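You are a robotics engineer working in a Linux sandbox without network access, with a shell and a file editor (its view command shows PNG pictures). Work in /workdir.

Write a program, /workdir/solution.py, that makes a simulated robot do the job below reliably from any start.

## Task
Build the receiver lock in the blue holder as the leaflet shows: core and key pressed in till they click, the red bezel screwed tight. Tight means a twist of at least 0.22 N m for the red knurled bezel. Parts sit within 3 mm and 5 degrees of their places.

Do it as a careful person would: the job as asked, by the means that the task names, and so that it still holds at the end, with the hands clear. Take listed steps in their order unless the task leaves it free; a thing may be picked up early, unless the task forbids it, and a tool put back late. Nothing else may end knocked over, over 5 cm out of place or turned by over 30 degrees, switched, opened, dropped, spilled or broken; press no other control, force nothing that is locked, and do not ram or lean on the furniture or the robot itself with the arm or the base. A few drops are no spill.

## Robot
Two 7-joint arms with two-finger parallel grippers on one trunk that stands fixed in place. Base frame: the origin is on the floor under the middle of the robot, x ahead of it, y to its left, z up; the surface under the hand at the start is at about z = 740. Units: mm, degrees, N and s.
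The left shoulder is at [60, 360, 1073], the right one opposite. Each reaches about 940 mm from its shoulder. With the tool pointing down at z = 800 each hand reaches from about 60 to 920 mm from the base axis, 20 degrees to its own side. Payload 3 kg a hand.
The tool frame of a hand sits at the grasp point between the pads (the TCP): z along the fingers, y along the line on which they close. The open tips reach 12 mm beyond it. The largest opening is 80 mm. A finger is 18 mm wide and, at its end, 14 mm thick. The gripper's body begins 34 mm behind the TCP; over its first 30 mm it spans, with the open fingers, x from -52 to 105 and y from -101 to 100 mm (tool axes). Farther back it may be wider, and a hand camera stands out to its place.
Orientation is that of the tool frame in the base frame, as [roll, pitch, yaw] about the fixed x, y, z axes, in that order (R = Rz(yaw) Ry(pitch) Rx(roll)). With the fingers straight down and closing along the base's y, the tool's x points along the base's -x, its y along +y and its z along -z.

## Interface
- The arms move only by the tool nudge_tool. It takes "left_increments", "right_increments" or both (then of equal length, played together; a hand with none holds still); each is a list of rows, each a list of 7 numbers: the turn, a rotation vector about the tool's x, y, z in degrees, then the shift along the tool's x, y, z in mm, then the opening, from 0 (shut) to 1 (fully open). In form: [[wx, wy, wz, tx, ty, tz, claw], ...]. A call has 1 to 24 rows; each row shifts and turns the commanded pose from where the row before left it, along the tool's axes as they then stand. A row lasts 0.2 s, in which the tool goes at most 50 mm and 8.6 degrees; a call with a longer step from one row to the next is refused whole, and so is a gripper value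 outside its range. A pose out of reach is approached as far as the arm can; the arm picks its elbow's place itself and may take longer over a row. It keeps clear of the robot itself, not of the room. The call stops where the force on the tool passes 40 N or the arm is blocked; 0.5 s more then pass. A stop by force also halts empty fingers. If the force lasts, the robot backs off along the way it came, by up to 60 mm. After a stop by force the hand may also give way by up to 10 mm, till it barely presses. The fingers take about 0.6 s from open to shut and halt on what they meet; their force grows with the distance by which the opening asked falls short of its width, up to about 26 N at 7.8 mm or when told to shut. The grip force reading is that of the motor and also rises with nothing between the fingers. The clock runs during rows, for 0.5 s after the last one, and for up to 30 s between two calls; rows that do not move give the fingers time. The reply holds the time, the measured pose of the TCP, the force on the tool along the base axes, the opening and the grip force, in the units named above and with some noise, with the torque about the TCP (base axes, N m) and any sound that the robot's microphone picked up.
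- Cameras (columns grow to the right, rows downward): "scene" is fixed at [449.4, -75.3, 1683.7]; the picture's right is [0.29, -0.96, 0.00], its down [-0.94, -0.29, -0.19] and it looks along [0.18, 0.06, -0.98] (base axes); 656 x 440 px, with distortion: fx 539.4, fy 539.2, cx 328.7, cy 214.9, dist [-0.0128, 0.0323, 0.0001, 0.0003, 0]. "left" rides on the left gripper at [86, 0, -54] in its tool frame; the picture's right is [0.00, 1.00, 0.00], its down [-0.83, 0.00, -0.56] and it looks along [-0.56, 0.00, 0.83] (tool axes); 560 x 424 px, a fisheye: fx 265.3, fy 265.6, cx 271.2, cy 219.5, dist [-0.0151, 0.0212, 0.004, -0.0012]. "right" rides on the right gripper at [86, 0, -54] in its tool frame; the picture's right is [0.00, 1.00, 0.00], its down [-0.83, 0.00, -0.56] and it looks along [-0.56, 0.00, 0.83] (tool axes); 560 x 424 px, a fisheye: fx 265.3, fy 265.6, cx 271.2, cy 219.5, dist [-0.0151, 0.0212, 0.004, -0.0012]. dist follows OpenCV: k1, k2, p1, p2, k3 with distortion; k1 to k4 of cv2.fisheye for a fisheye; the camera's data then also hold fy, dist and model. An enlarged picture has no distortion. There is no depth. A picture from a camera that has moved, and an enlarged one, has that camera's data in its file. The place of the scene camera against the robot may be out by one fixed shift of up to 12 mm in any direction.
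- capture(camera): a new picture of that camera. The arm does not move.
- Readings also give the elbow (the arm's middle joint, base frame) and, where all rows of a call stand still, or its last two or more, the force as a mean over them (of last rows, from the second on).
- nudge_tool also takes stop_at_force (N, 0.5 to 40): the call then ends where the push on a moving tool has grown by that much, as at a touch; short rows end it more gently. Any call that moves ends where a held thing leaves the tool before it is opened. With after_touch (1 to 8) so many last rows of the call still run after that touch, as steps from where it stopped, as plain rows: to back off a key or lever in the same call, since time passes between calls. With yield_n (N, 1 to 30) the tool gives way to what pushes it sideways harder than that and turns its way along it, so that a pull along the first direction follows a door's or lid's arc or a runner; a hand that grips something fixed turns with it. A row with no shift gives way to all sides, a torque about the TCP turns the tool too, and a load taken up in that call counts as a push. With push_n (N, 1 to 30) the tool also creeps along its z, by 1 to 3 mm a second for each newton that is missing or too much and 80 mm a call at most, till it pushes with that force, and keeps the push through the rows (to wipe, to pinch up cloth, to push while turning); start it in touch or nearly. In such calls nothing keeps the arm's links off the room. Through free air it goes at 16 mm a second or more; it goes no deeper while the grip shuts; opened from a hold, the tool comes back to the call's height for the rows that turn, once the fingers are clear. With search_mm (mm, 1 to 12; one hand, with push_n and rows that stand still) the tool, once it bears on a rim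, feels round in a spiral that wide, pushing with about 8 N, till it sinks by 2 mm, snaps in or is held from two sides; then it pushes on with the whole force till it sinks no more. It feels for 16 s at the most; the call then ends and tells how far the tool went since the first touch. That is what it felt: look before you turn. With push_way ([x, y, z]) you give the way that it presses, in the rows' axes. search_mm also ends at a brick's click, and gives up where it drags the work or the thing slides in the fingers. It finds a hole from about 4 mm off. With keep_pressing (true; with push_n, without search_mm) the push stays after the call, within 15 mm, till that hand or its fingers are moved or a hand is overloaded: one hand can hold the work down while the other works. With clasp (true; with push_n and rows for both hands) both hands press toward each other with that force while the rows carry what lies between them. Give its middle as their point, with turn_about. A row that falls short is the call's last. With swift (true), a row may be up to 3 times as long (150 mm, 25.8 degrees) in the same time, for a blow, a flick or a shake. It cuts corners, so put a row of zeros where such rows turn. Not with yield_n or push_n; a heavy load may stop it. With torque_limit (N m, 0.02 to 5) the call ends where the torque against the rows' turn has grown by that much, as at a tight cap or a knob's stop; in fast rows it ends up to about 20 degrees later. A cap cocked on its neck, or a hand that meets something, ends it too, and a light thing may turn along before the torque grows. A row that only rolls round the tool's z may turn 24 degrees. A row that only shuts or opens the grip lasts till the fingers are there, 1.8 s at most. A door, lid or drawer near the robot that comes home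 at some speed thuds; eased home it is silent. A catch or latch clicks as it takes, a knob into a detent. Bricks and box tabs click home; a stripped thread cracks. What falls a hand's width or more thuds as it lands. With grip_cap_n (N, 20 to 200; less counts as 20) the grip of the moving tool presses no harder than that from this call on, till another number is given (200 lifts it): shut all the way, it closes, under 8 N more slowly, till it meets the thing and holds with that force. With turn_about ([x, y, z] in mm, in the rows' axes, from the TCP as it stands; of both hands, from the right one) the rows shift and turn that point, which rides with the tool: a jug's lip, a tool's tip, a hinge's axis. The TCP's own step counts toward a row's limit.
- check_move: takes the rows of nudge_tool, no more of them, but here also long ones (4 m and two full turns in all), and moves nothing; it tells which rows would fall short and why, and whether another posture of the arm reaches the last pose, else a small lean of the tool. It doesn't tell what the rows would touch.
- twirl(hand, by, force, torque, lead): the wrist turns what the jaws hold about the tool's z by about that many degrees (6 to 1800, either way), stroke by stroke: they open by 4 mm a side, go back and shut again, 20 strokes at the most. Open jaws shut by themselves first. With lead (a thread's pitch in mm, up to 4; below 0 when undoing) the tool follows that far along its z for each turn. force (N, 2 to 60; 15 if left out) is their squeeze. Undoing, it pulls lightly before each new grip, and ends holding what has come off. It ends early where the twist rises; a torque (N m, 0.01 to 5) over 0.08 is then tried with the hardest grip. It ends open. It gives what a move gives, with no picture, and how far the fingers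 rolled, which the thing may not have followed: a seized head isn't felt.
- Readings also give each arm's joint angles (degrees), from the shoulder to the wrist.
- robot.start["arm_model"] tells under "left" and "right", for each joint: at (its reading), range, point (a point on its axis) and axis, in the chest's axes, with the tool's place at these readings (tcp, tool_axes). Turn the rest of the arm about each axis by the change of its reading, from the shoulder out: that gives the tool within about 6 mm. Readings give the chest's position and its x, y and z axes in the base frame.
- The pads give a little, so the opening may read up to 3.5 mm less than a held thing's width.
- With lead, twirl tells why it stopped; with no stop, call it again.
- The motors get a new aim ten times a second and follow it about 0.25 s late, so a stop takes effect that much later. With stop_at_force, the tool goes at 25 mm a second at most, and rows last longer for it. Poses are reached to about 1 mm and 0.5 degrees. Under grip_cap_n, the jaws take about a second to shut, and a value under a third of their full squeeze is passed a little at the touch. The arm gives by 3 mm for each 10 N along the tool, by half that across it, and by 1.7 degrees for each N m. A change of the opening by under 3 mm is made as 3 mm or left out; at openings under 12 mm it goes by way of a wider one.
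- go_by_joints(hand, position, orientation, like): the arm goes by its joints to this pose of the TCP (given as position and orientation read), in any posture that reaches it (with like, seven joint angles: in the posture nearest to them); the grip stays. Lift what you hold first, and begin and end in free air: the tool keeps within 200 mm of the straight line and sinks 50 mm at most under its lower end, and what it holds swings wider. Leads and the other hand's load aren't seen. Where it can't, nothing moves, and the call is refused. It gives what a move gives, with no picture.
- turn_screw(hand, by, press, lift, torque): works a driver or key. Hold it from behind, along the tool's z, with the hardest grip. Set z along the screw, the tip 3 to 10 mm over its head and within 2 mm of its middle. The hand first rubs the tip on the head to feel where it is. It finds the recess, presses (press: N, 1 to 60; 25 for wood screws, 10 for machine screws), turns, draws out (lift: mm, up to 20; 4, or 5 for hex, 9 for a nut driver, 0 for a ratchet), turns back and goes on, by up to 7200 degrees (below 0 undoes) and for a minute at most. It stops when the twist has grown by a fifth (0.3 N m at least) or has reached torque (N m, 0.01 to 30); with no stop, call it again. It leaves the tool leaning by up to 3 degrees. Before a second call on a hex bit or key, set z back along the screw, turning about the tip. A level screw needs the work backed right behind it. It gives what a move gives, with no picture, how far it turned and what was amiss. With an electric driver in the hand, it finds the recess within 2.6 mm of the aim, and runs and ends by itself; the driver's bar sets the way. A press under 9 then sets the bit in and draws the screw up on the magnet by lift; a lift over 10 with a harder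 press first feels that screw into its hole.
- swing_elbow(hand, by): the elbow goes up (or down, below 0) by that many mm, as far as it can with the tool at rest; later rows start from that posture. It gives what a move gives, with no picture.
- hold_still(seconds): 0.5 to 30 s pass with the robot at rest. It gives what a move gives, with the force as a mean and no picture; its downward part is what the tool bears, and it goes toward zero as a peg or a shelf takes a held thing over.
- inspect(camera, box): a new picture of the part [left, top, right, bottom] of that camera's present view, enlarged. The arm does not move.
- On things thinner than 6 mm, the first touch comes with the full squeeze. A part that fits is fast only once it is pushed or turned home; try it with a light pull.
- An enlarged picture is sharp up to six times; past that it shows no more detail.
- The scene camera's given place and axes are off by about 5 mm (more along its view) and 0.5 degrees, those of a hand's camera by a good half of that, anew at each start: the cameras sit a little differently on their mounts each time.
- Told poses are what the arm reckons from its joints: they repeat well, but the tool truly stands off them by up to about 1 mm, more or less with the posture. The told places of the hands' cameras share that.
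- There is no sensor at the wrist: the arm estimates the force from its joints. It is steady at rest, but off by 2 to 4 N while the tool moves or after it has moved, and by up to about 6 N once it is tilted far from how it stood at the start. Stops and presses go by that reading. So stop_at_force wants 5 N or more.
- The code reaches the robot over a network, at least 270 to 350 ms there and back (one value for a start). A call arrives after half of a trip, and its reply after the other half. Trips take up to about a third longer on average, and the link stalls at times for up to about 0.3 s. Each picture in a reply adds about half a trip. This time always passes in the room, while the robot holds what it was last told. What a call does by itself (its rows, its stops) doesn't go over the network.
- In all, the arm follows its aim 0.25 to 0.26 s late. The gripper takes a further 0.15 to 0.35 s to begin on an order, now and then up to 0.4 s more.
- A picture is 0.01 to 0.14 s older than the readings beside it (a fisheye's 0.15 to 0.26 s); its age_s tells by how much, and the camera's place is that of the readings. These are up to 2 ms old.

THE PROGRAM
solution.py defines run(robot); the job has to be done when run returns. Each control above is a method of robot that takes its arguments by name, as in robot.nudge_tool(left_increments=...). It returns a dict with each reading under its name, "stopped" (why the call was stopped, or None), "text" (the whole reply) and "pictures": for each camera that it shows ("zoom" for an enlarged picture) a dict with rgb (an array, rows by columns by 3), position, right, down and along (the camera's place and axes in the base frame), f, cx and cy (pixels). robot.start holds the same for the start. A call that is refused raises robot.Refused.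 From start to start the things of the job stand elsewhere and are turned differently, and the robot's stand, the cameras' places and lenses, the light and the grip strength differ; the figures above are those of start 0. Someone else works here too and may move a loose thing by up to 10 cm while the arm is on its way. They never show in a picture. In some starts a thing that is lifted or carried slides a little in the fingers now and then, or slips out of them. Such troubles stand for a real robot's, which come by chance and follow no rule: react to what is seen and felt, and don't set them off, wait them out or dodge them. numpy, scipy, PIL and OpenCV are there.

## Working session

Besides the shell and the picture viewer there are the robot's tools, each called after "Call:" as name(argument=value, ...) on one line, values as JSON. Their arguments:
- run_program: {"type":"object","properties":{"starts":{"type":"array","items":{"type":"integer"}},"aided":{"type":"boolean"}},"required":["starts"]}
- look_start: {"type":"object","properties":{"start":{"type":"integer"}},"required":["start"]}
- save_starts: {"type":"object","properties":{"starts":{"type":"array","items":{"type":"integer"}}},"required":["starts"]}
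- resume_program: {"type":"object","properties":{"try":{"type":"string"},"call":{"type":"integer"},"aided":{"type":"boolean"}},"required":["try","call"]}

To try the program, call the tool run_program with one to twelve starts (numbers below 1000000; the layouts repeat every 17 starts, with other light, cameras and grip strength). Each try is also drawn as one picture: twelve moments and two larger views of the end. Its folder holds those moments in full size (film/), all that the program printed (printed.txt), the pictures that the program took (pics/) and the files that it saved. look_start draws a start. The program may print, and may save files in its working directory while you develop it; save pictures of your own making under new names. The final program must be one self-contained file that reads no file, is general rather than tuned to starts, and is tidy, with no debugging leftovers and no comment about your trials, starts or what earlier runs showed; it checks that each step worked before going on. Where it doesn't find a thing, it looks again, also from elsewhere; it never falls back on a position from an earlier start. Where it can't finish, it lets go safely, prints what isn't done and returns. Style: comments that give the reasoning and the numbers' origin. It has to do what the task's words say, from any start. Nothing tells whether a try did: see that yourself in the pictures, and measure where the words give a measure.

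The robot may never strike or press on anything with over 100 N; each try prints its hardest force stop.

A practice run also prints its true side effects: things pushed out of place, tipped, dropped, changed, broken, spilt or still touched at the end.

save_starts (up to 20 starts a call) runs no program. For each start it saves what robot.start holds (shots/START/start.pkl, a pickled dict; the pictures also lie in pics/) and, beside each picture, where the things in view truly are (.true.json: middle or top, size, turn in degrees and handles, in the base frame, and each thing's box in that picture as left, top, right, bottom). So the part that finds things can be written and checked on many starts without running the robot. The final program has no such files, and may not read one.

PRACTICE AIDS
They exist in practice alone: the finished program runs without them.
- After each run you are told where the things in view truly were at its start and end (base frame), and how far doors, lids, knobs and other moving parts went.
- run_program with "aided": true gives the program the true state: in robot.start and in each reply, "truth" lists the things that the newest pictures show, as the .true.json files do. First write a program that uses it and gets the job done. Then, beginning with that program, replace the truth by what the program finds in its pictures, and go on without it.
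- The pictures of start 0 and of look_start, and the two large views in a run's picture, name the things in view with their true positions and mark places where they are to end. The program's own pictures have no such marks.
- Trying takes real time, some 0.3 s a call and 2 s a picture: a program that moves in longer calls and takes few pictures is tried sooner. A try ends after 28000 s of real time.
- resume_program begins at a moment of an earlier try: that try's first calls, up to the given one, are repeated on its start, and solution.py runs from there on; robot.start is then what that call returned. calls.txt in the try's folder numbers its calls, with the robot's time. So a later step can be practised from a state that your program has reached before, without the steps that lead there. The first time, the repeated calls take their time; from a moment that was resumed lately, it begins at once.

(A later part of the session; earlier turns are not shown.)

Call:
run_program(starts=[116,117,118,119,120,121,122,123,124,125])

```text
start 116: the program ran to its end; ended at 1280 s after 581 calls; force stops 0; side effects: none; picture: runs/044_start116/film.png
truly, at the start (base frame, mm): blue lock holder middle [781.0, -32.0, 756.0], turned 96.0 degrees; chrome lock shell middle [782.0, 335.0, 779.0], turned -90.0 degrees; long steel pin middle [850.0, 262.0, 765.0], turned 1.0 degrees; dark plunger middle [865.0, 142.0, 759.0], turned 161.0 degrees; brass barrel middle [690.0, 137.0, 762.0], turned -140.0 degrees; rubber boot middle [730.0, 387.0, 758.0], turned 32.0 degrees; black faced core middle [744.0, 161.0, 758.0], turned -63.0 degrees; red knurled bezel middle [686.0, 278.0, 756.0], turned 50.0 degrees; orange key middle [708.0, 180.0,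 775.0], turned -90.0 degrees; receiver parts board middle [772.0, 255.0, 752.0], turned -90.0 degrees
truly, at the end (base frame, mm): blue lock holder middle [781.0, -32.0, 756.0], turned 96.0 degrees; chrome lock shell middle [787.0, -89.0, 790.0], turned -83.0 degrees; long steel pin middle [781.0, -36.0, 771.0], turned 6.0 degrees; brass barrel middle [787.0, -89.0, 807.0], turned -85.0 degrees; rubber boot middle [787.0, -89.0, 797.0], turned 25.0 degrees; black faced core middle [787.0, -89.0, 814.0], turned -86.0 degrees; red knurled bezel middle [787.0, -89.0, 817.0], turned -58.0 degrees; orange key middle [788.0, -90.0, 833.0], turned -83.0 degrees; green t-shirt middle [713.0, -547.0, 781.0], its own corners (two of the hem, then the upper outer ends) [[844.0, -548.0, 743.0], [697.0, -571.0, 742.0], [810.0, -442.0, 741.0], [798.0, -613.0, 741.0]], the middle of its top edge [583.0, -521.0, 748.0], 13% lying open
core: stopped in row 6 (left hand): the held thing left the tool; the commanded pose is now the measured one
boot: stopped in row 3 (left hand): the held thing left the tool; the commanded pose is now the measured one
boot: stopped in row 1 (left hand): the held thing left the tool; the commanded pose is now the measured one
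The lock is built.

start 117: the program ran to its end; ended at 1004 s after 454 calls; force stops 0; side effects: none; picture: runs/044_start117/film.png
truly, at the start (base frame, mm): blue lock holder middle [613.0, -129.0, 756.0], turned 78.0 degrees; chrome lock shell middle [694.0, 110.0, 779.0], turned 79.0 degrees; long steel pin middle [743.0, 162.0, 765.0], turned 3.0 degrees; dark plunger middle [675.0, 220.0, 759.0], turned 31.0 degrees; brass barrel middle [608.0, 290.0, 750.0], turned -3.0 degrees; rubber boot middle [543.0, 212.0, 758.0], turned -1.0 degrees; black faced core middle [646.0, 63.0, 758.0], turned 48.0 degrees; red knurled bezel middle [583.0, 128.0, 756.0], turned -157.0 degrees; orange key middle [601.0, 80.0, 775.0], turned -90.0 degrees; receiver parts board middle [665.0, 155.0, 752.0], turned -90.0 degrees; receiver lock leaflet middle [918.0, -48.0, 873.0], turned -91.0 degrees
truly, at the end (base frame, mm): blue lock holder middle [613.0, -129.0, 756.0], turned 78.0 degrees; chrome lock shell middle [601.0, -185.0, 790.0], turned 79.0 degrees; long steel pin middle [612.0, -134.0, 771.0], turned 166.0 degrees; dark plunger middle [601.0, -185.0, 784.0], turned -1.0 degrees; brass barrel middle [601.0, -185.0, 807.0], turned 77.0 degrees; rubber boot middle [600.0, -186.0, 797.0], turned 79.0 degrees; black faced core middle [601.0, -185.0, 814.0], turned -102.0 degrees; red knurled bezel middle [601.0, -185.0, 817.0], turned 146.0 degrees; orange key middle [601.0, -185.0, 833.0], turned -98.0 degrees; green t-shirt middle [613.0, -647.0, 781.0], its own corners (two of the hem, then the upper outer ends) [[744.0, -648.0, 743.0], [597.0, -671.0, 742.0], [709.0, -542.0, 741.0], [698.0, -714.0, 741.0]], the middle of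 its top edge [482.0, -621.0, 748.0], 13% lying open
boot: stopped in row 4 (left hand): the held thing left the tool; the commanded pose is now the measured one
The lock is built.

start 118: the program ran to its end; ended at 1147 s after 530 calls; force stops 0; side effects: none; picture: runs/044_start118/film.png
truly, at the start (base frame, mm): blue lock holder middle [681.0, -28.0, 756.0], turned -140.0 degrees; chrome lock shell middle [696.0, 371.0, 779.0], turned 89.0 degrees; long steel pin middle [793.0, 270.0, 765.0], turned 5.0 degrees; dark plunger middle [679.0, 143.0, 759.0], turned 98.0 degrees; brass barrel middle [632.0, 405.0, 750.0], turned -174.0 degrees; rubber boot middle [690.0, 230.0, 762.0], turned -46.0 degrees; black faced core middle [651.0, 116.0, 748.0], turned -47.0 degrees; red knurled bezel middle [790.0, 167.0, 756.0], turned -127.0 degrees; orange key middle [657.0, 179.0, 775.0], turned -86.0 degrees; receiver parts board middle [715.0, 258.0, 752.0], turned -86.0 degrees; receiver lock leaflet middle [959.0, 50.0, 873.0], turned -92.0 degrees
truly, at the end (base frame, mm): blue lock holder middle [681.0, -28.0, 756.0], turned -140.0 degrees; chrome lock shell middle [726.0, 9.0, 790.0], turned 40.0 degrees; long steel pin middle [684.0, -25.0, 771.0], turned -52.0 degrees; dark plunger middle [726.0, 9.0, 784.0], turned -117.0 degrees; brass barrel middle [726.0, 9.0, 807.0], turned 39.0 degrees; rubber boot middle [725.0, 9.0, 797.0], turned 155.0 degrees; black faced core middle [726.0, 9.0, 814.0], turned -141.0 degrees; red knurled bezel middle [726.0, 9.0, 817.0], turned -171.0 degrees; orange key middle [725.0, 9.0, 833.0], turned -138.0 degrees; green t-shirt middle [663.0, -547.0, 781.0], its own corners (two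 of the hem, then the upper outer ends) [[794.0, -548.0, 743.0], [647.0, -571.0, 742.0], [759.0, -442.0, 741.0], [748.0, -614.0, 741.0]], the middle of its top edge [532.0, -521.0, 748.0], 13% lying open
plunger: the plunger isn't as it was
plunger: the plunger isn't where it was
boot: stopped in row 1 (left hand): the held thing left the tool; the commanded pose is now the measured one
The lock is built.

start 119: the program ran to its end; ended at 941 s after 415 calls; force stops 0; side effects: none; picture: runs/044_start119/film.png
truly, at the start (base frame, mm): blue lock holder middle [632.0, -125.0, 756.0], turned -170.0 degrees; chrome lock shell middle [692.0, 272.0, 779.0], turned -14.0 degrees; long steel pin middle [725.0, 162.0, 765.0], turned -5.0 degrees; dark plunger middle [780.0, 162.0, 750.0], turned -93.0 degrees; brass barrel middle [635.0, 103.0, 762.0], turned -9.0 degrees; rubber boot middle [603.0, 270.0, 762.0], turned -8.0 degrees; black faced core middle [609.0, 66.0, 758.0], turned -22.0 degrees; red knurled bezel middle [582.0, 163.0, 756.0], turned -95.0 degrees; orange key middle [577.0, 94.0, 775.0], turned -95.0 degrees; receiver parts board middle [647.0, 163.0, 752.0], turned -95.0 degrees
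truly, at the end (base frame, mm): blue lock holder middle [632.0, -125.0, 756.0], turned -170.0 degrees; chrome lock shell middle [689.0, -115.0, 790.0], turned 10.0 degrees; long steel pin middle [636.0, -125.0, 771.0], turned -82.0 degrees; dark plunger middle [689.0, -115.0, 784.0], turned 169.0 degrees; brass barrel middle [689.0, -115.0, 807.0], turned 8.0 degrees; rubber boot middle [689.0, -115.0, 797.0], turned -35.0 degrees; black faced core middle [689.0, -115.0, 814.0], turned -171.0 degrees; red knurled bezel middle [689.0, -115.0, 817.0], turned -177.0 degrees; orange key middle [689.0, -115.0, 833.0], turned -170.0 degrees; green t-shirt middle [613.0, -647.0, 781.0], its own corners (two of the hem, then the upper outer ends) [[744.0, -648.0, 743.0], [597.0, -671.0, 742.0], [709.0, -542.0, 741.0], [698.0, -714.0, 741.0]], the middle of its top edge [482.0, -621.0, 748.0], 13% lying open
The lock is built.

start 120: the program ran to its end; ended at 1208 s after 526 calls; force stops 0; side effects: none; picture: runs/044_start120/film.png
truly, at the start (base frame, mm): blue lock holder middle [700.0, -173.0, 756.0], turned 11.0 degrees; chrome lock shell middle [687.0, 294.0, 775.0], turned -112.0 degrees; long steel pin middle [789.0, 170.0, 765.0], turned 8.0 degrees; dark plunger middle [731.0, 300.0, 750.0], turned 9.0 degrees; brass barrel middle [743.0, 44.0, 762.0], turned -165.0 degrees; rubber boot middle [689.0, 217.0, 762.0], turned 47.0 degrees; black faced core middle [748.0, 191.0, 758.0], turned -103.0 degrees; red knurled bezel middle [636.0, 145.0, 756.0], turned -177.0 degrees; orange key middle [658.0, 73.0, 775.0], turned -84.0 degrees; receiver parts board middle [713.0, 155.0, 752.0], turned -84.0 degrees
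truly, at the end (base frame, mm): blue lock holder middle [700.0, -173.0, 756.0], turned 11.0 degrees; chrome lock shell middle [644.0, -183.0, 790.0], turned -169.0 degrees; long steel pin middle [696.0, -174.0, 771.0], turned -79.0 degrees; rubber boot middle [643.0, -183.0, 797.0], turned 70.0 degrees; black faced core middle [644.0, -183.0, 814.0], turned -171.0 degrees; red knurled bezel middle [644.0, -183.0, 817.0], turned 100.0 degrees; orange key middle [644.0, -183.0, 833.0], turned -167.0 degrees; green t-shirt middle [663.0, -647.0, 781.0], its own corners (two of the hem, then the upper outer ends) [[794.0, -648.0, 743.0], [647.0, -671.0, 742.0], [760.0, -542.0, 741.0], [748.0, -713.0, 741.0]], the middle of its top edge [533.0, -621.0, 748.0], 13% lying open
core: stopped in row 6 (left hand): the held thing left the tool; the commanded pose is now the measured one
core: the core isn't as it was
core: the core isn't where it was
boot: the boot doesn't show in the fingers
The lock is built.

start 121: the program ran to its end; ended at 1158 s after 514 calls; force stops 0; side effects: none; picture: runs/044_start121/film.png
truly, at the start (base frame, mm): blue lock holder middle [740.0, -118.0, 756.0], turned 90.0 degrees; chrome lock shell middle [624.0, 258.0, 779.0], turned 102.0 degrees; long steel pin middle [793.0, 262.0, 765.0], turned 2.0 degrees; dark plunger middle [854.0, 203.0, 750.0], turned 88.0 degrees; brass barrel middle [856.0, 287.0, 750.0], turned 3.0 degrees; rubber boot middle [662.0, 384.0, 759.0], turned 111.0 degrees; black faced core middle [630.0, 128.0, 754.0], turned -73.0 degrees; red knurled bezel middle [777.0, 380.0, 755.0], turned 125.0 degrees; orange key middle [651.0, 180.0, 775.0], turned -90.0 degrees; receiver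 parts board middle [715.0, 255.0, 752.0], turned -90.0 degrees; green t-shirt middle [663.0, -547.0, 781.0], its own corners (two of the hem, then the upper outer ends) [[794.0, -548.0, 743.0], [647.0, -571.0, 742.0], [759.0, -442.0, 741.0], [748.0, -614.0, 741.0]], the middle of its top edge [532.0, -521.0, 748.0], 13% lying open
truly, at the end (base frame, mm): blue lock holder middle [740.0, -118.0, 756.0], turned 90.0 degrees; chrome lock shell middle [740.0, -175.0, 790.0], turned 91.0 degrees; long steel pin middle [740.0, -122.0, 771.0], turned 0.0 degrees; dark plunger middle [740.0, -175.0, 784.0], turned 34.0 degrees; brass barrel middle [740.0, -175.0, 807.0], turned -91.0 degrees; rubber boot middle [739.0, -175.0, 797.0], turned 47.0 degrees; black faced core middle [740.0, -175.0, 814.0], turned 89.0 degrees; red knurled bezel middle [740.0, -175.0, 817.0], turned 3.0 degrees; orange key middle [740.0, -175.0, 833.0], turned -89.0 degrees; green t-shirt middle [663.0, -547.0, 781.0], its own corners (two of the hem, then the upper outer ends) [[794.0, -548.0, 743.0], [647.0, -571.0, 742.0], [759.0, -442.0, 741.0], [748.0, -614.0, 741.0]], the middle of its top edge [532.0, -521.0, 748.0], 13% lying open
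plunger: the left hand doesn't come free
The lock is built.

start 122: the program ran to its end; ended at 1142 s after 500 calls; force stops 0; side effects: none; picture: runs/044_start122/film.png
truly, at the start (base frame, mm): blue lock holder middle [663.0, -221.0, 756.0], turned -53.0 degrees; chrome lock shell middle [637.0, 139.0, 779.0], turned 113.0 degrees; long steel pin middle [728.0, 64.0, 765.0], turned 3.0 degrees; dark plunger middle [629.0, 59.0, 759.0], turned -110.0 degrees; brass barrel middle [787.0, 50.0, 750.0], turned -95.0 degrees; rubber boot middle [583.0, 121.0, 762.0], turned -88.0 degrees; black faced core middle [652.0, -103.0, 748.0], turned 111.0 degrees; red knurled bezel middle [733.0, 183.0, 755.0], turned -44.0 degrees; orange key middle [590.0, -24.0, 775.0], turned -88.0 degrees; receiver parts board middle [651.0, 54.0, 752.0], turned -88.0 degrees
truly, at the end (base frame, mm): blue lock holder middle [663.0, -221.0, 756.0], turned -53.0 degrees; chrome lock shell middle [629.0, -175.0, 790.0], turned 128.0 degrees; long steel pin middle [660.0, -218.0, 771.0], turned 36.0 degrees; rubber boot middle [628.0, -176.0, 797.0], turned -112.0 degrees; black faced core middle [629.0, -175.0, 814.0], turned 127.0 degrees; red knurled bezel middle [629.0, -175.0, 817.0], turned -125.0 degrees; orange key middle [629.0, -176.0, 833.0], turned -52.0 degrees; green t-shirt middle [613.0, -747.0, 781.0], its own corners (two of the hem, then the upper outer ends) [[744.0, -748.0, 743.0], [597.0, -771.0, 742.0], [710.0, -642.0, 741.0], [698.0, -813.0, 741.0]], the middle of its top edge [483.0, -721.0, 748.0], 13% lying open
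bezel: stopped in row 7 (left hand): the held thing left the tool; the commanded pose is now the measured one
bezel: stopped in row 5 (left hand): the held thing left the tool; the commanded pose is now the measured one
The lock is built.

start 123: the program ran to its end; ended at 982 s after 413 calls; force stops 0; side effects: none; picture: runs/044_start123/film.png
truly, at the start (base frame, mm): blue lock holder middle [638.0, -205.0, 756.0], turned 18.0 degrees; chrome lock shell middle [704.0, 1.0, 779.0], turned 153.0 degrees; long steel pin middle [720.0, 109.0, 765.0], turned -5.0 degrees; dark plunger middle [763.0, 200.0, 759.0], turned -24.0 degrees; brass barrel middle [717.0, 246.0, 750.0], turned 162.0 degrees; rubber boot middle [603.0, 214.0, 762.0], turned -159.0 degrees; black faced core middle [650.0, 212.0, 758.0], turned -151.0 degrees; red knurled bezel middle [631.0, 92.0, 756.0], turned 123.0 degrees; orange key middle [569.0, 48.0, 775.0], turned -98.0 degrees; receiver parts board middle [642.0, 113.0, 752.0], turned -98.0 degrees; receiver lock leaflet middle [913.0, -105.0, 873.0], turned -92.0 degrees
truly, at the end (base frame, mm): blue lock holder middle [638.0, -205.0, 756.0], turned 18.0 degrees; chrome lock shell middle [583.0, -222.0, 790.0], turned -161.0 degrees; long steel pin middle [634.0, -206.0, 771.0], turned -72.0 degrees; dark plunger middle [584.0, -222.0, 784.0], turned -73.0 degrees; brass barrel middle [584.0, -222.0, 807.0], turned 17.0 degrees; rubber boot middle [584.0, -222.0, 797.0], turned 176.0 degrees; black faced core middle [583.0, -222.0, 814.0], turned -163.0 degrees; red knurled bezel middle [583.0, -222.0, 817.0], turned 44.0 degrees; orange key middle [584.0, -222.0, 832.0], turned -160.0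 degrees; green t-shirt middle [613.0, -697.0, 781.0], its own corners (two of the hem, then the upper outer ends) [[744.0, -698.0, 743.0], [597.0, -721.0, 742.0], [710.0, -592.0, 741.0], [698.0, -763.0, 741.0]], the middle of its top edge [483.0, -671.0, 748.0], 13% lying open
The lock is built.

start 124: the program ran to its end; ended at 1111 s after 486 calls; force stops 0; side effects: none; picture: runs/044_start124/film.png
truly, at the start (base frame, mm): blue lock holder middle [655.0, -177.0, 756.0], turned -11.0 degrees; chrome lock shell middle [758.0, 286.0, 755.0], turned -178.0 degrees; long steel pin middle [793.0, 112.0, 765.0], turned 2.0 degrees; dark plunger middle [770.0, -42.0, 750.0], turned 3.0 degrees; brass barrel middle [819.0, -35.0, 753.0], turned -47.0 degrees; rubber boot middle [650.0, 175.0, 762.0], turned -90.0 degrees; black faced core middle [758.0, 154.0, 758.0], turned 28.0 degrees; red knurled bezel middle [686.0, 80.0, 756.0], turned -16.0 degrees; orange key middle [651.0, 30.0, 775.0], turned -90.0 degrees; receiver parts board middle [715.0, 105.0, 752.0], turned -90.0 degrees
truly, at the end (base frame, mm): blue lock holder middle [655.0, -177.0, 756.0], turned -11.0 degrees; chrome lock shell middle [598.0, -166.0, 790.0], turned 170.0 degrees; long steel pin middle [651.0, -176.0, 771.0], turned 78.0 degrees; dark plunger middle [598.0, -166.0, 784.0], turned -157.0 degrees; brass barrel middle [598.0, -166.0, 807.0], turned -12.0 degrees; rubber boot middle [598.0, -166.0, 797.0], turned -115.0 degrees; black faced core middle [598.0, -166.0, 814.0], turned 168.0 degrees; red knurled bezel middle [598.0, -166.0, 817.0], turned -94.0 degrees; orange key middle [599.0, -166.0, 832.0], turned 169.0 degrees; green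 t-shirt middle [663.0, -697.0, 781.0], its own corners (two of the hem, then the upper outer ends) [[794.0, -698.0, 743.0], [647.0, -721.0, 742.0], [760.0, -592.0, 741.0], [748.0, -763.0, 741.0]], the middle of its top edge [533.0, -671.0, 748.0], 13% lying open
The lock is built.

start 125: the program ran to its end; ended at 989 s after 434 calls; force stops 0; side effects: none; picture: runs/044_start125/film.png
truly, at the start (base frame, mm): blue lock holder middle [622.0, -81.0, 756.0], turned -17.0 degrees; chrome lock shell middle [580.0, 210.0, 779.0], turned 101.0 degrees; long steel pin middle [743.0, 212.0, 765.0], turned 2.0 degrees; dark plunger middle [619.0, 305.0, 759.0], turned 130.0 degrees; brass barrel middle [757.0, 98.0, 762.0], turned 18.0 degrees; rubber boot middle [691.0, 72.0, 758.0], turned -104.0 degrees; black faced core middle [727.0, 354.0, 748.0], turned 68.0 degrees; red knurled bezel middle [635.0, 129.0, 756.0], turned 10.0 degrees; orange key middle [601.0, 130.0, 775.0], turned -90.0 degrees; receiver parts board middle [665.0, 205.0, 752.0], turned -90.0 degrees
truly, at the end (base frame, mm): blue lock holder middle [622.0, -81.0, 756.0], turned -17.0 degrees; chrome lock shell middle [567.0, -64.0, 790.0], turned 164.0 degrees; long steel pin middle [618.0, -80.0, 771.0], turned 71.0 degrees; rubber boot middle [567.0, -63.0, 797.0], turned -108.0 degrees; black faced core middle [567.0, -64.0, 814.0], turned 162.0 degrees; red knurled bezel middle [567.0, -64.0, 817.0], turned -63.0 degrees; orange key middle [567.0, -63.0, 833.0], turned 165.0 degrees; green t-shirt middle [613.0, -597.0, 781.0], its own corners (two of the hem, then the upper outer ends) [[744.0, -598.0, 743.0], [597.0, -621.0, 742.0], [710.0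, -492.0, 741.0], [698.0, -663.0, 741.0]], the middle of its top edge [483.0, -571.0, 748.0], 13% lying open
pin: the pin has slid
boot: stopped in row 7 (right hand): the held thing left the tool; the commanded pose is now the measured one
The lock is built.
```

```bash
cd /workdir; ls runs/044_start116 runs/044_start116/film | head -40; for k in 116 117 118 119 120 121 122 123 124 125; do echo "== $k"; cat runs/044_start$k/printed.txt | cut -c1-160; done; sed -n 1,12p runs/044_start116/calls.txt | cut -c1-260; grep -c . runs/044_start116/calls.txt
```

```text
runs/044_start116:
calls.txt
film
film.png
pics
printed.txt
solution.py

runs/044_start116/film:
00_0s.png
01_78s.png
02_118s.png
03_159s.png
04_224s.png
05_310s.png
06_427s.png
07_594s.png
08_813s.png
09_952s.png
10_1126s.png
11_1280s.png
== 116
core: stopped in row 6 (left hand): the held thing left the tool; the commanded pose is now the measured one
boot: stopped in row 3 (left hand): the held thing left the tool; the commanded pose is now the measured one
boot: stopped in row 1 (left hand): the held thing left the tool; the commanded pose is now the measured one
The lock is built.
== 117
boot: stopped in row 4 (left hand): the held thing left the tool; the commanded pose is now the measured one
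The lock is built.
== 118
plunger: the plunger isn't as it was
plunger: the plunger isn't where it was
boot: stopped in row 1 (left hand): the held thing left the tool; the commanded pose is now the measured one
The lock is built.
== 119
The lock is built.
== 120
core: stopped in row 6 (left hand): the held thing left the tool; the commanded pose is now the measured one
core: the core isn't as it was
core: the core isn't where it was
boot: the boot doesn't show in the fingers
The lock is built.
== 121
plunger: the left hand doesn't come free
The lock is built.
== 122
bezel: stopped in row 7 (left hand): the held thing left the tool; the commanded pose is now the measured one
bezel: stopped in row 5 (left hand): the held thing left the tool; the commanded pose is now the measured one
The lock is built.
== 123
The lock is built.
== 124
The lock is built.
== 125
pin: the pin has slid
boot: stopped in row 7 (right hand): the held thing left the tool; the commanded pose is now the measured one
The lock is built.
1 1.1 s nudge_tool
2 1.4 s inspect
3 10.0 s nudge_tool
4 10.4 s inspect
5 19.8 s nudge_tool
6 22.4 s nudge_tool
7 22.8 s capture
8 23.2 s inspect
9 23.7 s inspect
10 24.2 s inspect
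11 24.7 s inspect
12 28.2 s go_by_joints
581
```

View /workdir/runs/044_start116/film.png

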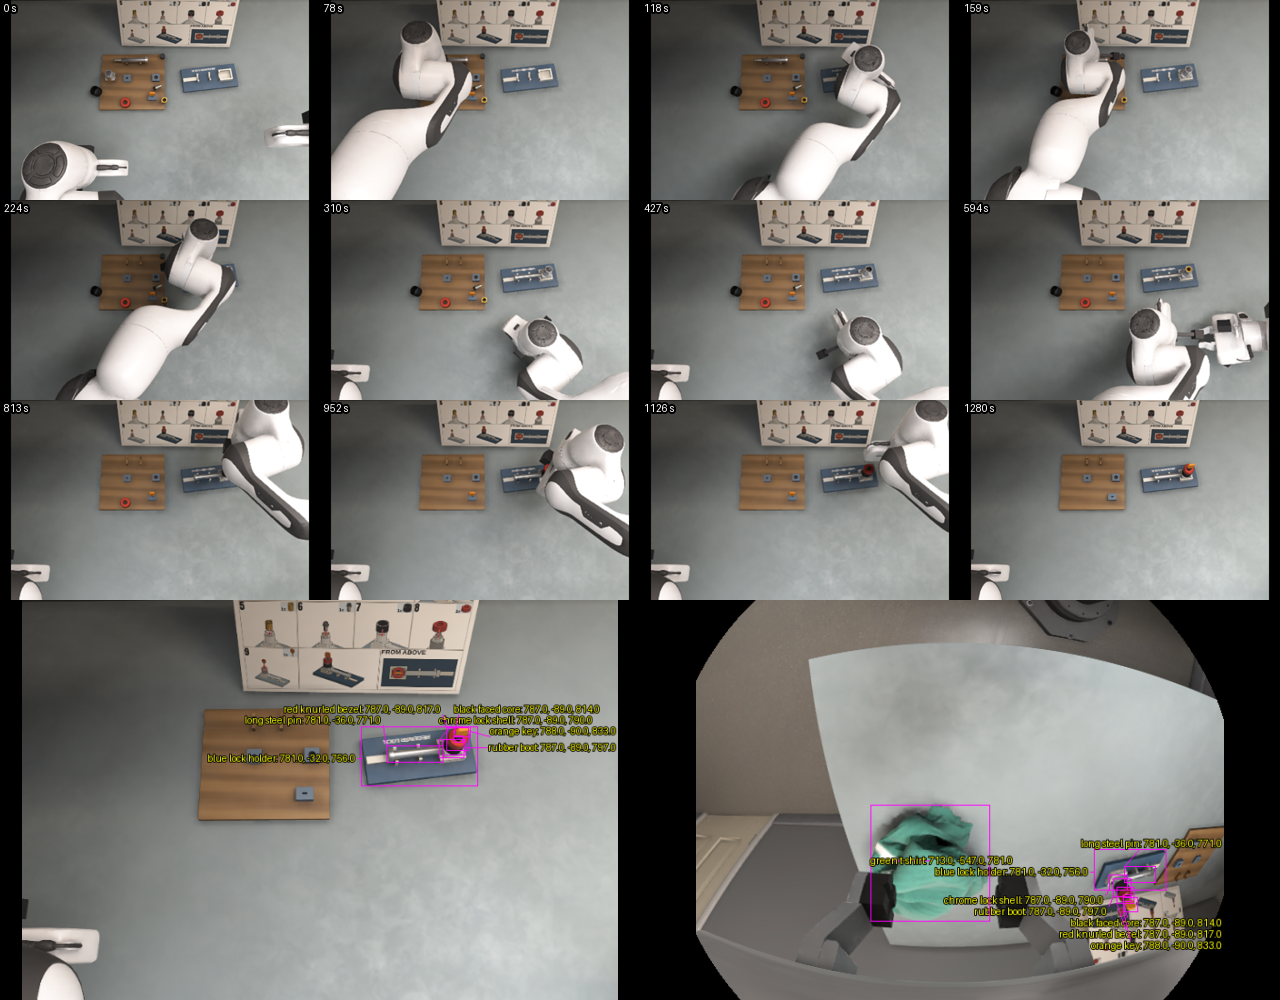

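```bash
cd /workdir; cat dev/t54.py; grep -n "def tighten" -A75 solution.py
```

```text
import pickle,sys,glob,numpy as np
def w(a): return (a+180)%360-180
for run in sorted(sum([glob.glob('/workdir/runs/'+p) for p in sys.argv[1:]],[])):
    try: f=open(f'{run}/log.pkl','rb')
    except OSError: continue
    first=None; prev=None; out=[]
    while True:
        try: n,k,o=pickle.load(f)
        except EOFError: break
        if not isinstance(o,dict): continue
        T={t['name'].split()[-1]:t for t in (o.get('truth') or [])}
        rel=T['bezel']['yaw']-T['core']['yaw'] if 'bezel' in T and 'core' in T else None
        if n=='twirl' and rel is not None:
            if first is None: first=prev
            if first is not None: out.append((round(k['torque'],2),o['fingers rolled'],'stop' if o['stopped'] else '-',w(first-rel)))
        if rel is not None: prev=rel
        for s in ('left','right'):
            if o.get(s+'_grip_force',0)>20: g=o[s+'_grip_force']
    if out: print(run[14:],g,out)
2296:    def tighten(self, part):
2297-        """Screw the bezel down its thread, which has a pitch of 2 mm, till it is tight."""
2298-        arm = self.reach_for_bezel(part)
2299-
2300-        def reaches(torque, by, force=60):
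2301-            reply = arm.call("twirl", hand=arm.side, by=by, force=force, torque=torque, lead=2)
2302-            return "torque asked" in (reply["stopped"] or "")
2303-
2304-        # It runs freely for three turns; then the twist grows by 0.004 N m a degree. From rest, the
2305-        # arm may read it 0.2 N m too high, so the margin is made by angle: 50 degrees more bring
2306-        # about 0.35 N m. Fingers that are weaker than 33 N slip on the way and get more of it.
2307-        # The lower torques then confirm that the bezel holds against what the task asks.
2308-        if any(reaches(0.7 * TIGHT, 700, 20) for _ in range(3)):
2309-            arm.set_opening(0)
2310-            if reaches(TIGHT + 0.4, round(50 + 6 * max(0, 33 - arm.squeeze))) \
2311-                    or any(reaches(margin * TIGHT, 15) for margin in (1.5, 1.25, 1.05)):
2312-                self.fast.add(part.name)
2313-        arm.let_go()
2314-
2315-    def straighten(self, part):
2316-        """Turn the core back if it stands askew; returns whether that was called for.
2317-
2318-        Tightening takes barrel and core to the end of their lugs' play, 7 degrees in all. Core and
2319-        tight bezel turn back as one, so the thread stays tight. They take the shell along through
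2320-        its own play, to 1 degree from the holder's heading, which is therefore the aim.
2321-        """
2322-        askew = wrap(heading(self.built["core"][:3, 0]) - 1, 180)
2323-        if abs(askew) < 2 or len(self.askews) == 8:
2324-            return False
2325-        # Where the pads slipped before, go up to 9 degrees farther, which is still within the play.
2326-        extra = min(3 * sum(abs(askew - earlier) < 1.5 for earlier in self.askews), 9)
2327-        self.askews.append(askew)
2328-        arm = self.reach_for_bezel(part)
2329-        arm.set_opening(0)
2330-        arm.move(arm.pose @ turn(Z, askew + math.copysign(extra, askew)), within=1)  # z points down
2331-        self.built["core"] = self.built["core"] @ turn(Z, -askew)
2332-        arm.let_go()
2333-        return True
2334-
2335-    def advance(self, part):
2336-        """Whether the part, as it was just seen, is home; if not, do what it needs next."""
2337-        pose = self.world[part.name][1]
2338-        off = inverse(self.home(part)) @ pose
2339-        height = off[2, 3]
2340-        in_line = math.hypot(*off[:2, 3]) < 3.5 and angle_between(off[:3, 2], Z) < 5 and height > -9
2341-        # Heights are seen to about 1 mm, the plunger's in its bore less well. A barrel whose lugs
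2342-        # have missed their notches stands 4 mm too high, a bezel on top of its thread 3.4 mm.
2343-        leeway = {"pin": 2, "plunger": 9, "barrel": 2, "bezel": 2}.get(part.name, 3)
2344-        loose = part.name in ("core", "bezel", "key") and part.name not in self.fast
2345-        if in_line and height < leeway and not loose:
2346-            roll = heading(off[:3, 0]) if part.shape.period else 0
2347-            self.put_in(part, self.home(part) @ turn(Z, roll))
2348-            return not (part.name == "bezel" and self.straighten(part))
2349-        self.examined.discard(part.name)
2350-        self.fast.discard(part.name)
2351-        if in_line and part.name == "pin" and height < PIN_STROKE + 12:
2352-            self.put_in(part, pose)
2353-            self.push_pin(height)
2354-        elif in_line and part.name == "bezel" and height < 6.5:
2355-            self.put_in(part, pose)
2356-            self.tighten(part)
2357-        else:  # it is still loose, or it is taken out to be put in anew
2358-            self.pick_up(part)
2359-        return False
2360-
2361-    # -- the whole
2362-
2363-    def vary(self):
2364-        """See to it that the next try isn't the same as the last."""
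2365-        self.troubles += 1
2366-        for arm in self.arms:
2367-            arm.whim = 0.35 * turn(Z, 137.5 * self.troubles)[:3, 0]
2368-
2369-    def recover(self, part):
2370-        """Get clear after a trouble, and note what has left the fingers."""
2371-        self.vary()
```

```bash
cd /workdir; for k in 116 117 118 119 120 121 122 123 124 125; do echo -n "$k twirls: "; grep -c twirl runs/044_start$k/calls.txt; done; grep -n -B1 -A1 twirl runs/044_start119/calls.txt | head -60
```

```text
116 twirls: 4
117 twirls: 4
118 twirls: 4
119 twirls: 4
120 twirls: 4
121 twirls: 5
122 twirls: 3
123 twirls: 4
124 twirls: 4
125 twirls: 5
347-347 702.6 s nudge_tool
348:348 757.6 s twirl
349:349 798.3 s twirl
350-350 800.4 s nudge_tool
351:351 808.8 s twirl
352:352 822.8 s twirl
353-353 824.5 s nudge_tool
```

```bash
cd /workdir; cmp solution.py dev/final_044.py && cmp solution.py runs/044_start116/solution.py && echo same; python3 dev/t54.py '039_*' '043_*' 2>&1 | cut -c1-330; for k in 116 117 118 119 120 121 122 123 124 125; do echo -n "$k: "; awk '{t=$2; if ($4=="twirl") printf "%.0fs ", t-p; p=t}' runs/044_start$k/calls.txt; echo; done
```

```text
same
039_start94 41.2 [(0.15, 700.0, '-', -19.0), (0.15, 347.0, 'stop', 7.0), (0.62, 55.0, '-', 45.0), (0.33, 5.0, 'stop', 52.0)]
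039_start95 35.3 [(0.15, 700.0, '-', -22.0), (0.15, 374.0, 'stop', 8.0), (0.62, 24.0, 'stop', 34.0)]
039_start96 26.1 [(0.15, 700.0, '-', -23.0), (0.15, 390.0, 'stop', 29.0), (0.62, 127.0, '-', 63.0), (0.33, 1.0, 'stop', 64.0)]
039_start97 32.9 [(0.15, 700.0, '-', -27.0), (0.15, 368.0, 'stop', -1.0), (0.62, 20.0, 'stop', 31.0)]
039_start98 41.4 [(0.15, 700.0, '-', -28.0), (0.15, 368.0, 'stop', -1.0), (0.62, 55.0, '-', 50.0), (0.33, 1.0, 'stop', 55.0)]
039_start99 29.6 [(0.15, 700.0, '-', -28.0), (0.15, 385.0, 'stop', 6.0), (0.62, 87.0, '-', 57.0), (0.33, 1.0, 'stop', 63.0)]
043_start110 34.9 [(0.15, 700.0, '-', -22.0), (0.15, 361.0, 'stop', 5.0), (0.62, 50.0, '-', 31.0), (0.33, 2.0, 'stop', 34.0)]
043_start111 43.4 [(0.15, 700.0, '-', -21.0), (0.15, 353.0, 'stop', -2.0), (0.62, 50.0, '-', 50.0), (0.33, 5.0, 'stop', 58.0)]
043_start112 26.3 [(0.15, 700.0, '-', -21.0), (0.15, 354.0, 'stop', 12.0), (0.62, 89.0, '-', 55.0), (0.33, 15.0, '-', 56.0), (0.28, 2.0, 'stop', 57.0)]
043_start113 35.2 [(0.15, 700.0, '-', -22.0), (0.15, 370.0, 'stop', 2.0), (0.62, 50.0, '-', 27.0), (0.33, 5.0, 'stop', 32.0)]
043_start114 24.3 [(0.15, 700.0, '-', -23.0), (0.15, 341.0, 'stop', 1.0), (0.62, 106.0, '-', 28.0), (0.33, 15.0, '-', 29.0), (0.28, 2.0, 'stop', 28.0)]
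043_start115 27.0 [(0.15, 700.0, '-', -24.0), (0.15, 362.0, 'stop', -5.0), (0.62, 85.0, '-', 64.0), (0.33, 15.0, '-', 65.0), (0.28, 1.0, 'stop', 65.0)]
116: 44s 39s 17s 14s 
117: 45s 40s 26s 13s 
118: 44s 39s 18s 14s 
119: 55s 41s 8s 14s 
120: 54s 39s 9s 14s 
121: 53s 40s 9s 6s 21s 
122: 44s 48s 14s 
123: 58s 40s 16s 14s 
124: 55s 40s 7s 14s 
125: 44s 39s 9s 6s 14s 
```

```bash
cd /workdir; grep -n -E "^class |^def |^# [A-Z]" solution.py | head -120; grep -n -i "boot" solution.py | cut -c1-170
```

```text
23:# Poses: 4 x 4 matrices, in mm and degrees
29:def unit(v):
34:def shift(x=0.0, y=0.0, z=0.0):
40:def turn(axis, degrees):
46:def frame(x, y, z, origin=(0, 0, 0)):
52:def inverse(pose):
59:def apply(pose, points):
63:def turn_of(pose):
68:def distance_between(a, b):
74:def angle_between(a, b):
78:def heading(v):
82:def wrap(degrees, period=360.0):
86:def about(point, motion):
91:def twist(step):
97:# Shapes: they give edges to match in pictures and distances to keep clear of
103:def rectangle(x0, x1, y0, y1, radius=0.0):
112:def stations(length, spacing):
118:class Solid:
216:def block(x0, x1, y0, y1, z0, z1, radius=0.0, **more):
220:class Shape:
324:class Lines:
337:class Group:
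355:def hidden(things, points, eye):
364:def clearance(poses, points, things, limit=20.0):
383:# The things, in mm, as measured in enlarged pictures taken from several sides.
384:# A part's z is its axis, pointing up as it is built in; its x lies along the holder.
393:def both_sides(half):
398:def v_rest(x, y, half):
460:# The pads touch the boot at a reading of 35, and each mm less adds 1.5 N. It is held as lightly as
473:# The gripper, in the tool frame; one finger, with its pad's face at y = 0.
489:def finger_poses(tool, opening):
493:def hand_outline(tool, opening):
497:def pad_lines(opening):
507:class Part:
553:# Pictures, and fitting a shape's edges to them
557:def camera_pose(picture):
563:def pixels(lens, local):
576:def sample(image, places, outside=0):
582:def gradient_tensor(image, blur, valid=...):
593:def edge_strength(tensor, normals):
600:class View:
652:class Fit:
666:def fit_shape(shape, pose, views, reach=2.0, finest=0.25, trust=(20.0, 10.0), axes=np.eye(3),
717:def template(shape, tilt, roll):
737:def guess_poses(shape, view, centre, spread, count=6, tilts=(0, 180)):
797:def difference(shape, a, b):
807:def around(pose, axes, step):
812:def best_fit(shape, poses, views, reach=3.0, **options):
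818:def best_roll(shape, fit, views, **options):
832:# Finding things on the table
836:def table_grid(cell, height):
842:def peaks(image, apart, least):
848:def find_rectangles(view, screens, spans, height, yaws):
873:def find_fixture(shape, views, screens=(), load=()):
892:def on_level(eye, points, z):
897:def settle(shape, pose, eye, ground):
904:def lay(part, pose):
912:class Finder:
1049:# The arms
1055:class Trouble(Exception):
1059:class Moved(Trouble):
1063:class Kinematics:
1127:def room(poses, opening, things, load=None, limit=20.0):
1136:class Arm:
1465:# Choosing grips
1469:class Grip:
1476:def grip_pose(height, depth, roll, lean):
1481:def rolls_of(zone, pose):
1488:def contact(zone, tool):
1494:def fitting(part, grips, slack=0.0):
1509:def building_grips(part, pose):
1517:def lifting_grips(part, pose):
1542:def last_grips(part, pose):
1556:def reachable(arm, pose, grips):
1570:def with_room(part, pose, grips, things, slack, least=0.7):
1589:def beside(grips, giver, width, least=1.8):
1605:def meeting(giver, taker, grips, things):
1641:# Keeping track of where things are
1644:# Where the right and the left camera look in a survey; each takes in a square of 480 mm.
1650:def middle_of(thing):
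1654:def gap_between(thing, other):
1658:def slipped(fit):
1663:class Scene:
1940:# The job
1944:class Job(Scene):
2427:def run(robot):
1:"""Builds the receiver lock in its holder: shell, pin, plunger, barrel, core, boot, bezel, key.
456:BOOT = Shape([Solid([
460:# The pads touch the boot at a reading of 35, and each mm less adds 1.5 N. It is held as lightly as
462:BOOT_GRIPS = (33.2, 33.0, 32.6, 32.0)
542:    Part("boot", BOOT, [(1, 25, 35.8, None)], (15, 9, (0,)),
1750:        home, lean = self.home(part), 6 if part.name == "boot" else 1
1827:        if part.shape is BOOT and "core" in self.built:  # or cocked on the shell's shoulder
1895:        if shape is BOOT and fit.pose[2, 2] < 0:  # its ends are alike
1922:        if shape is BOOT:  # squeezed, it looks smaller, which a free fit would take for farther
1934:        if not arm.is_gripping or fit.share < (0.17 if shape in (PIN, BOOT) else 0.25):
2049:        for opening in BOOT_GRIPS if shape is BOOT else [0]:
2228:        if height() > stuck and part.name not in ("pin", "boot"):
```

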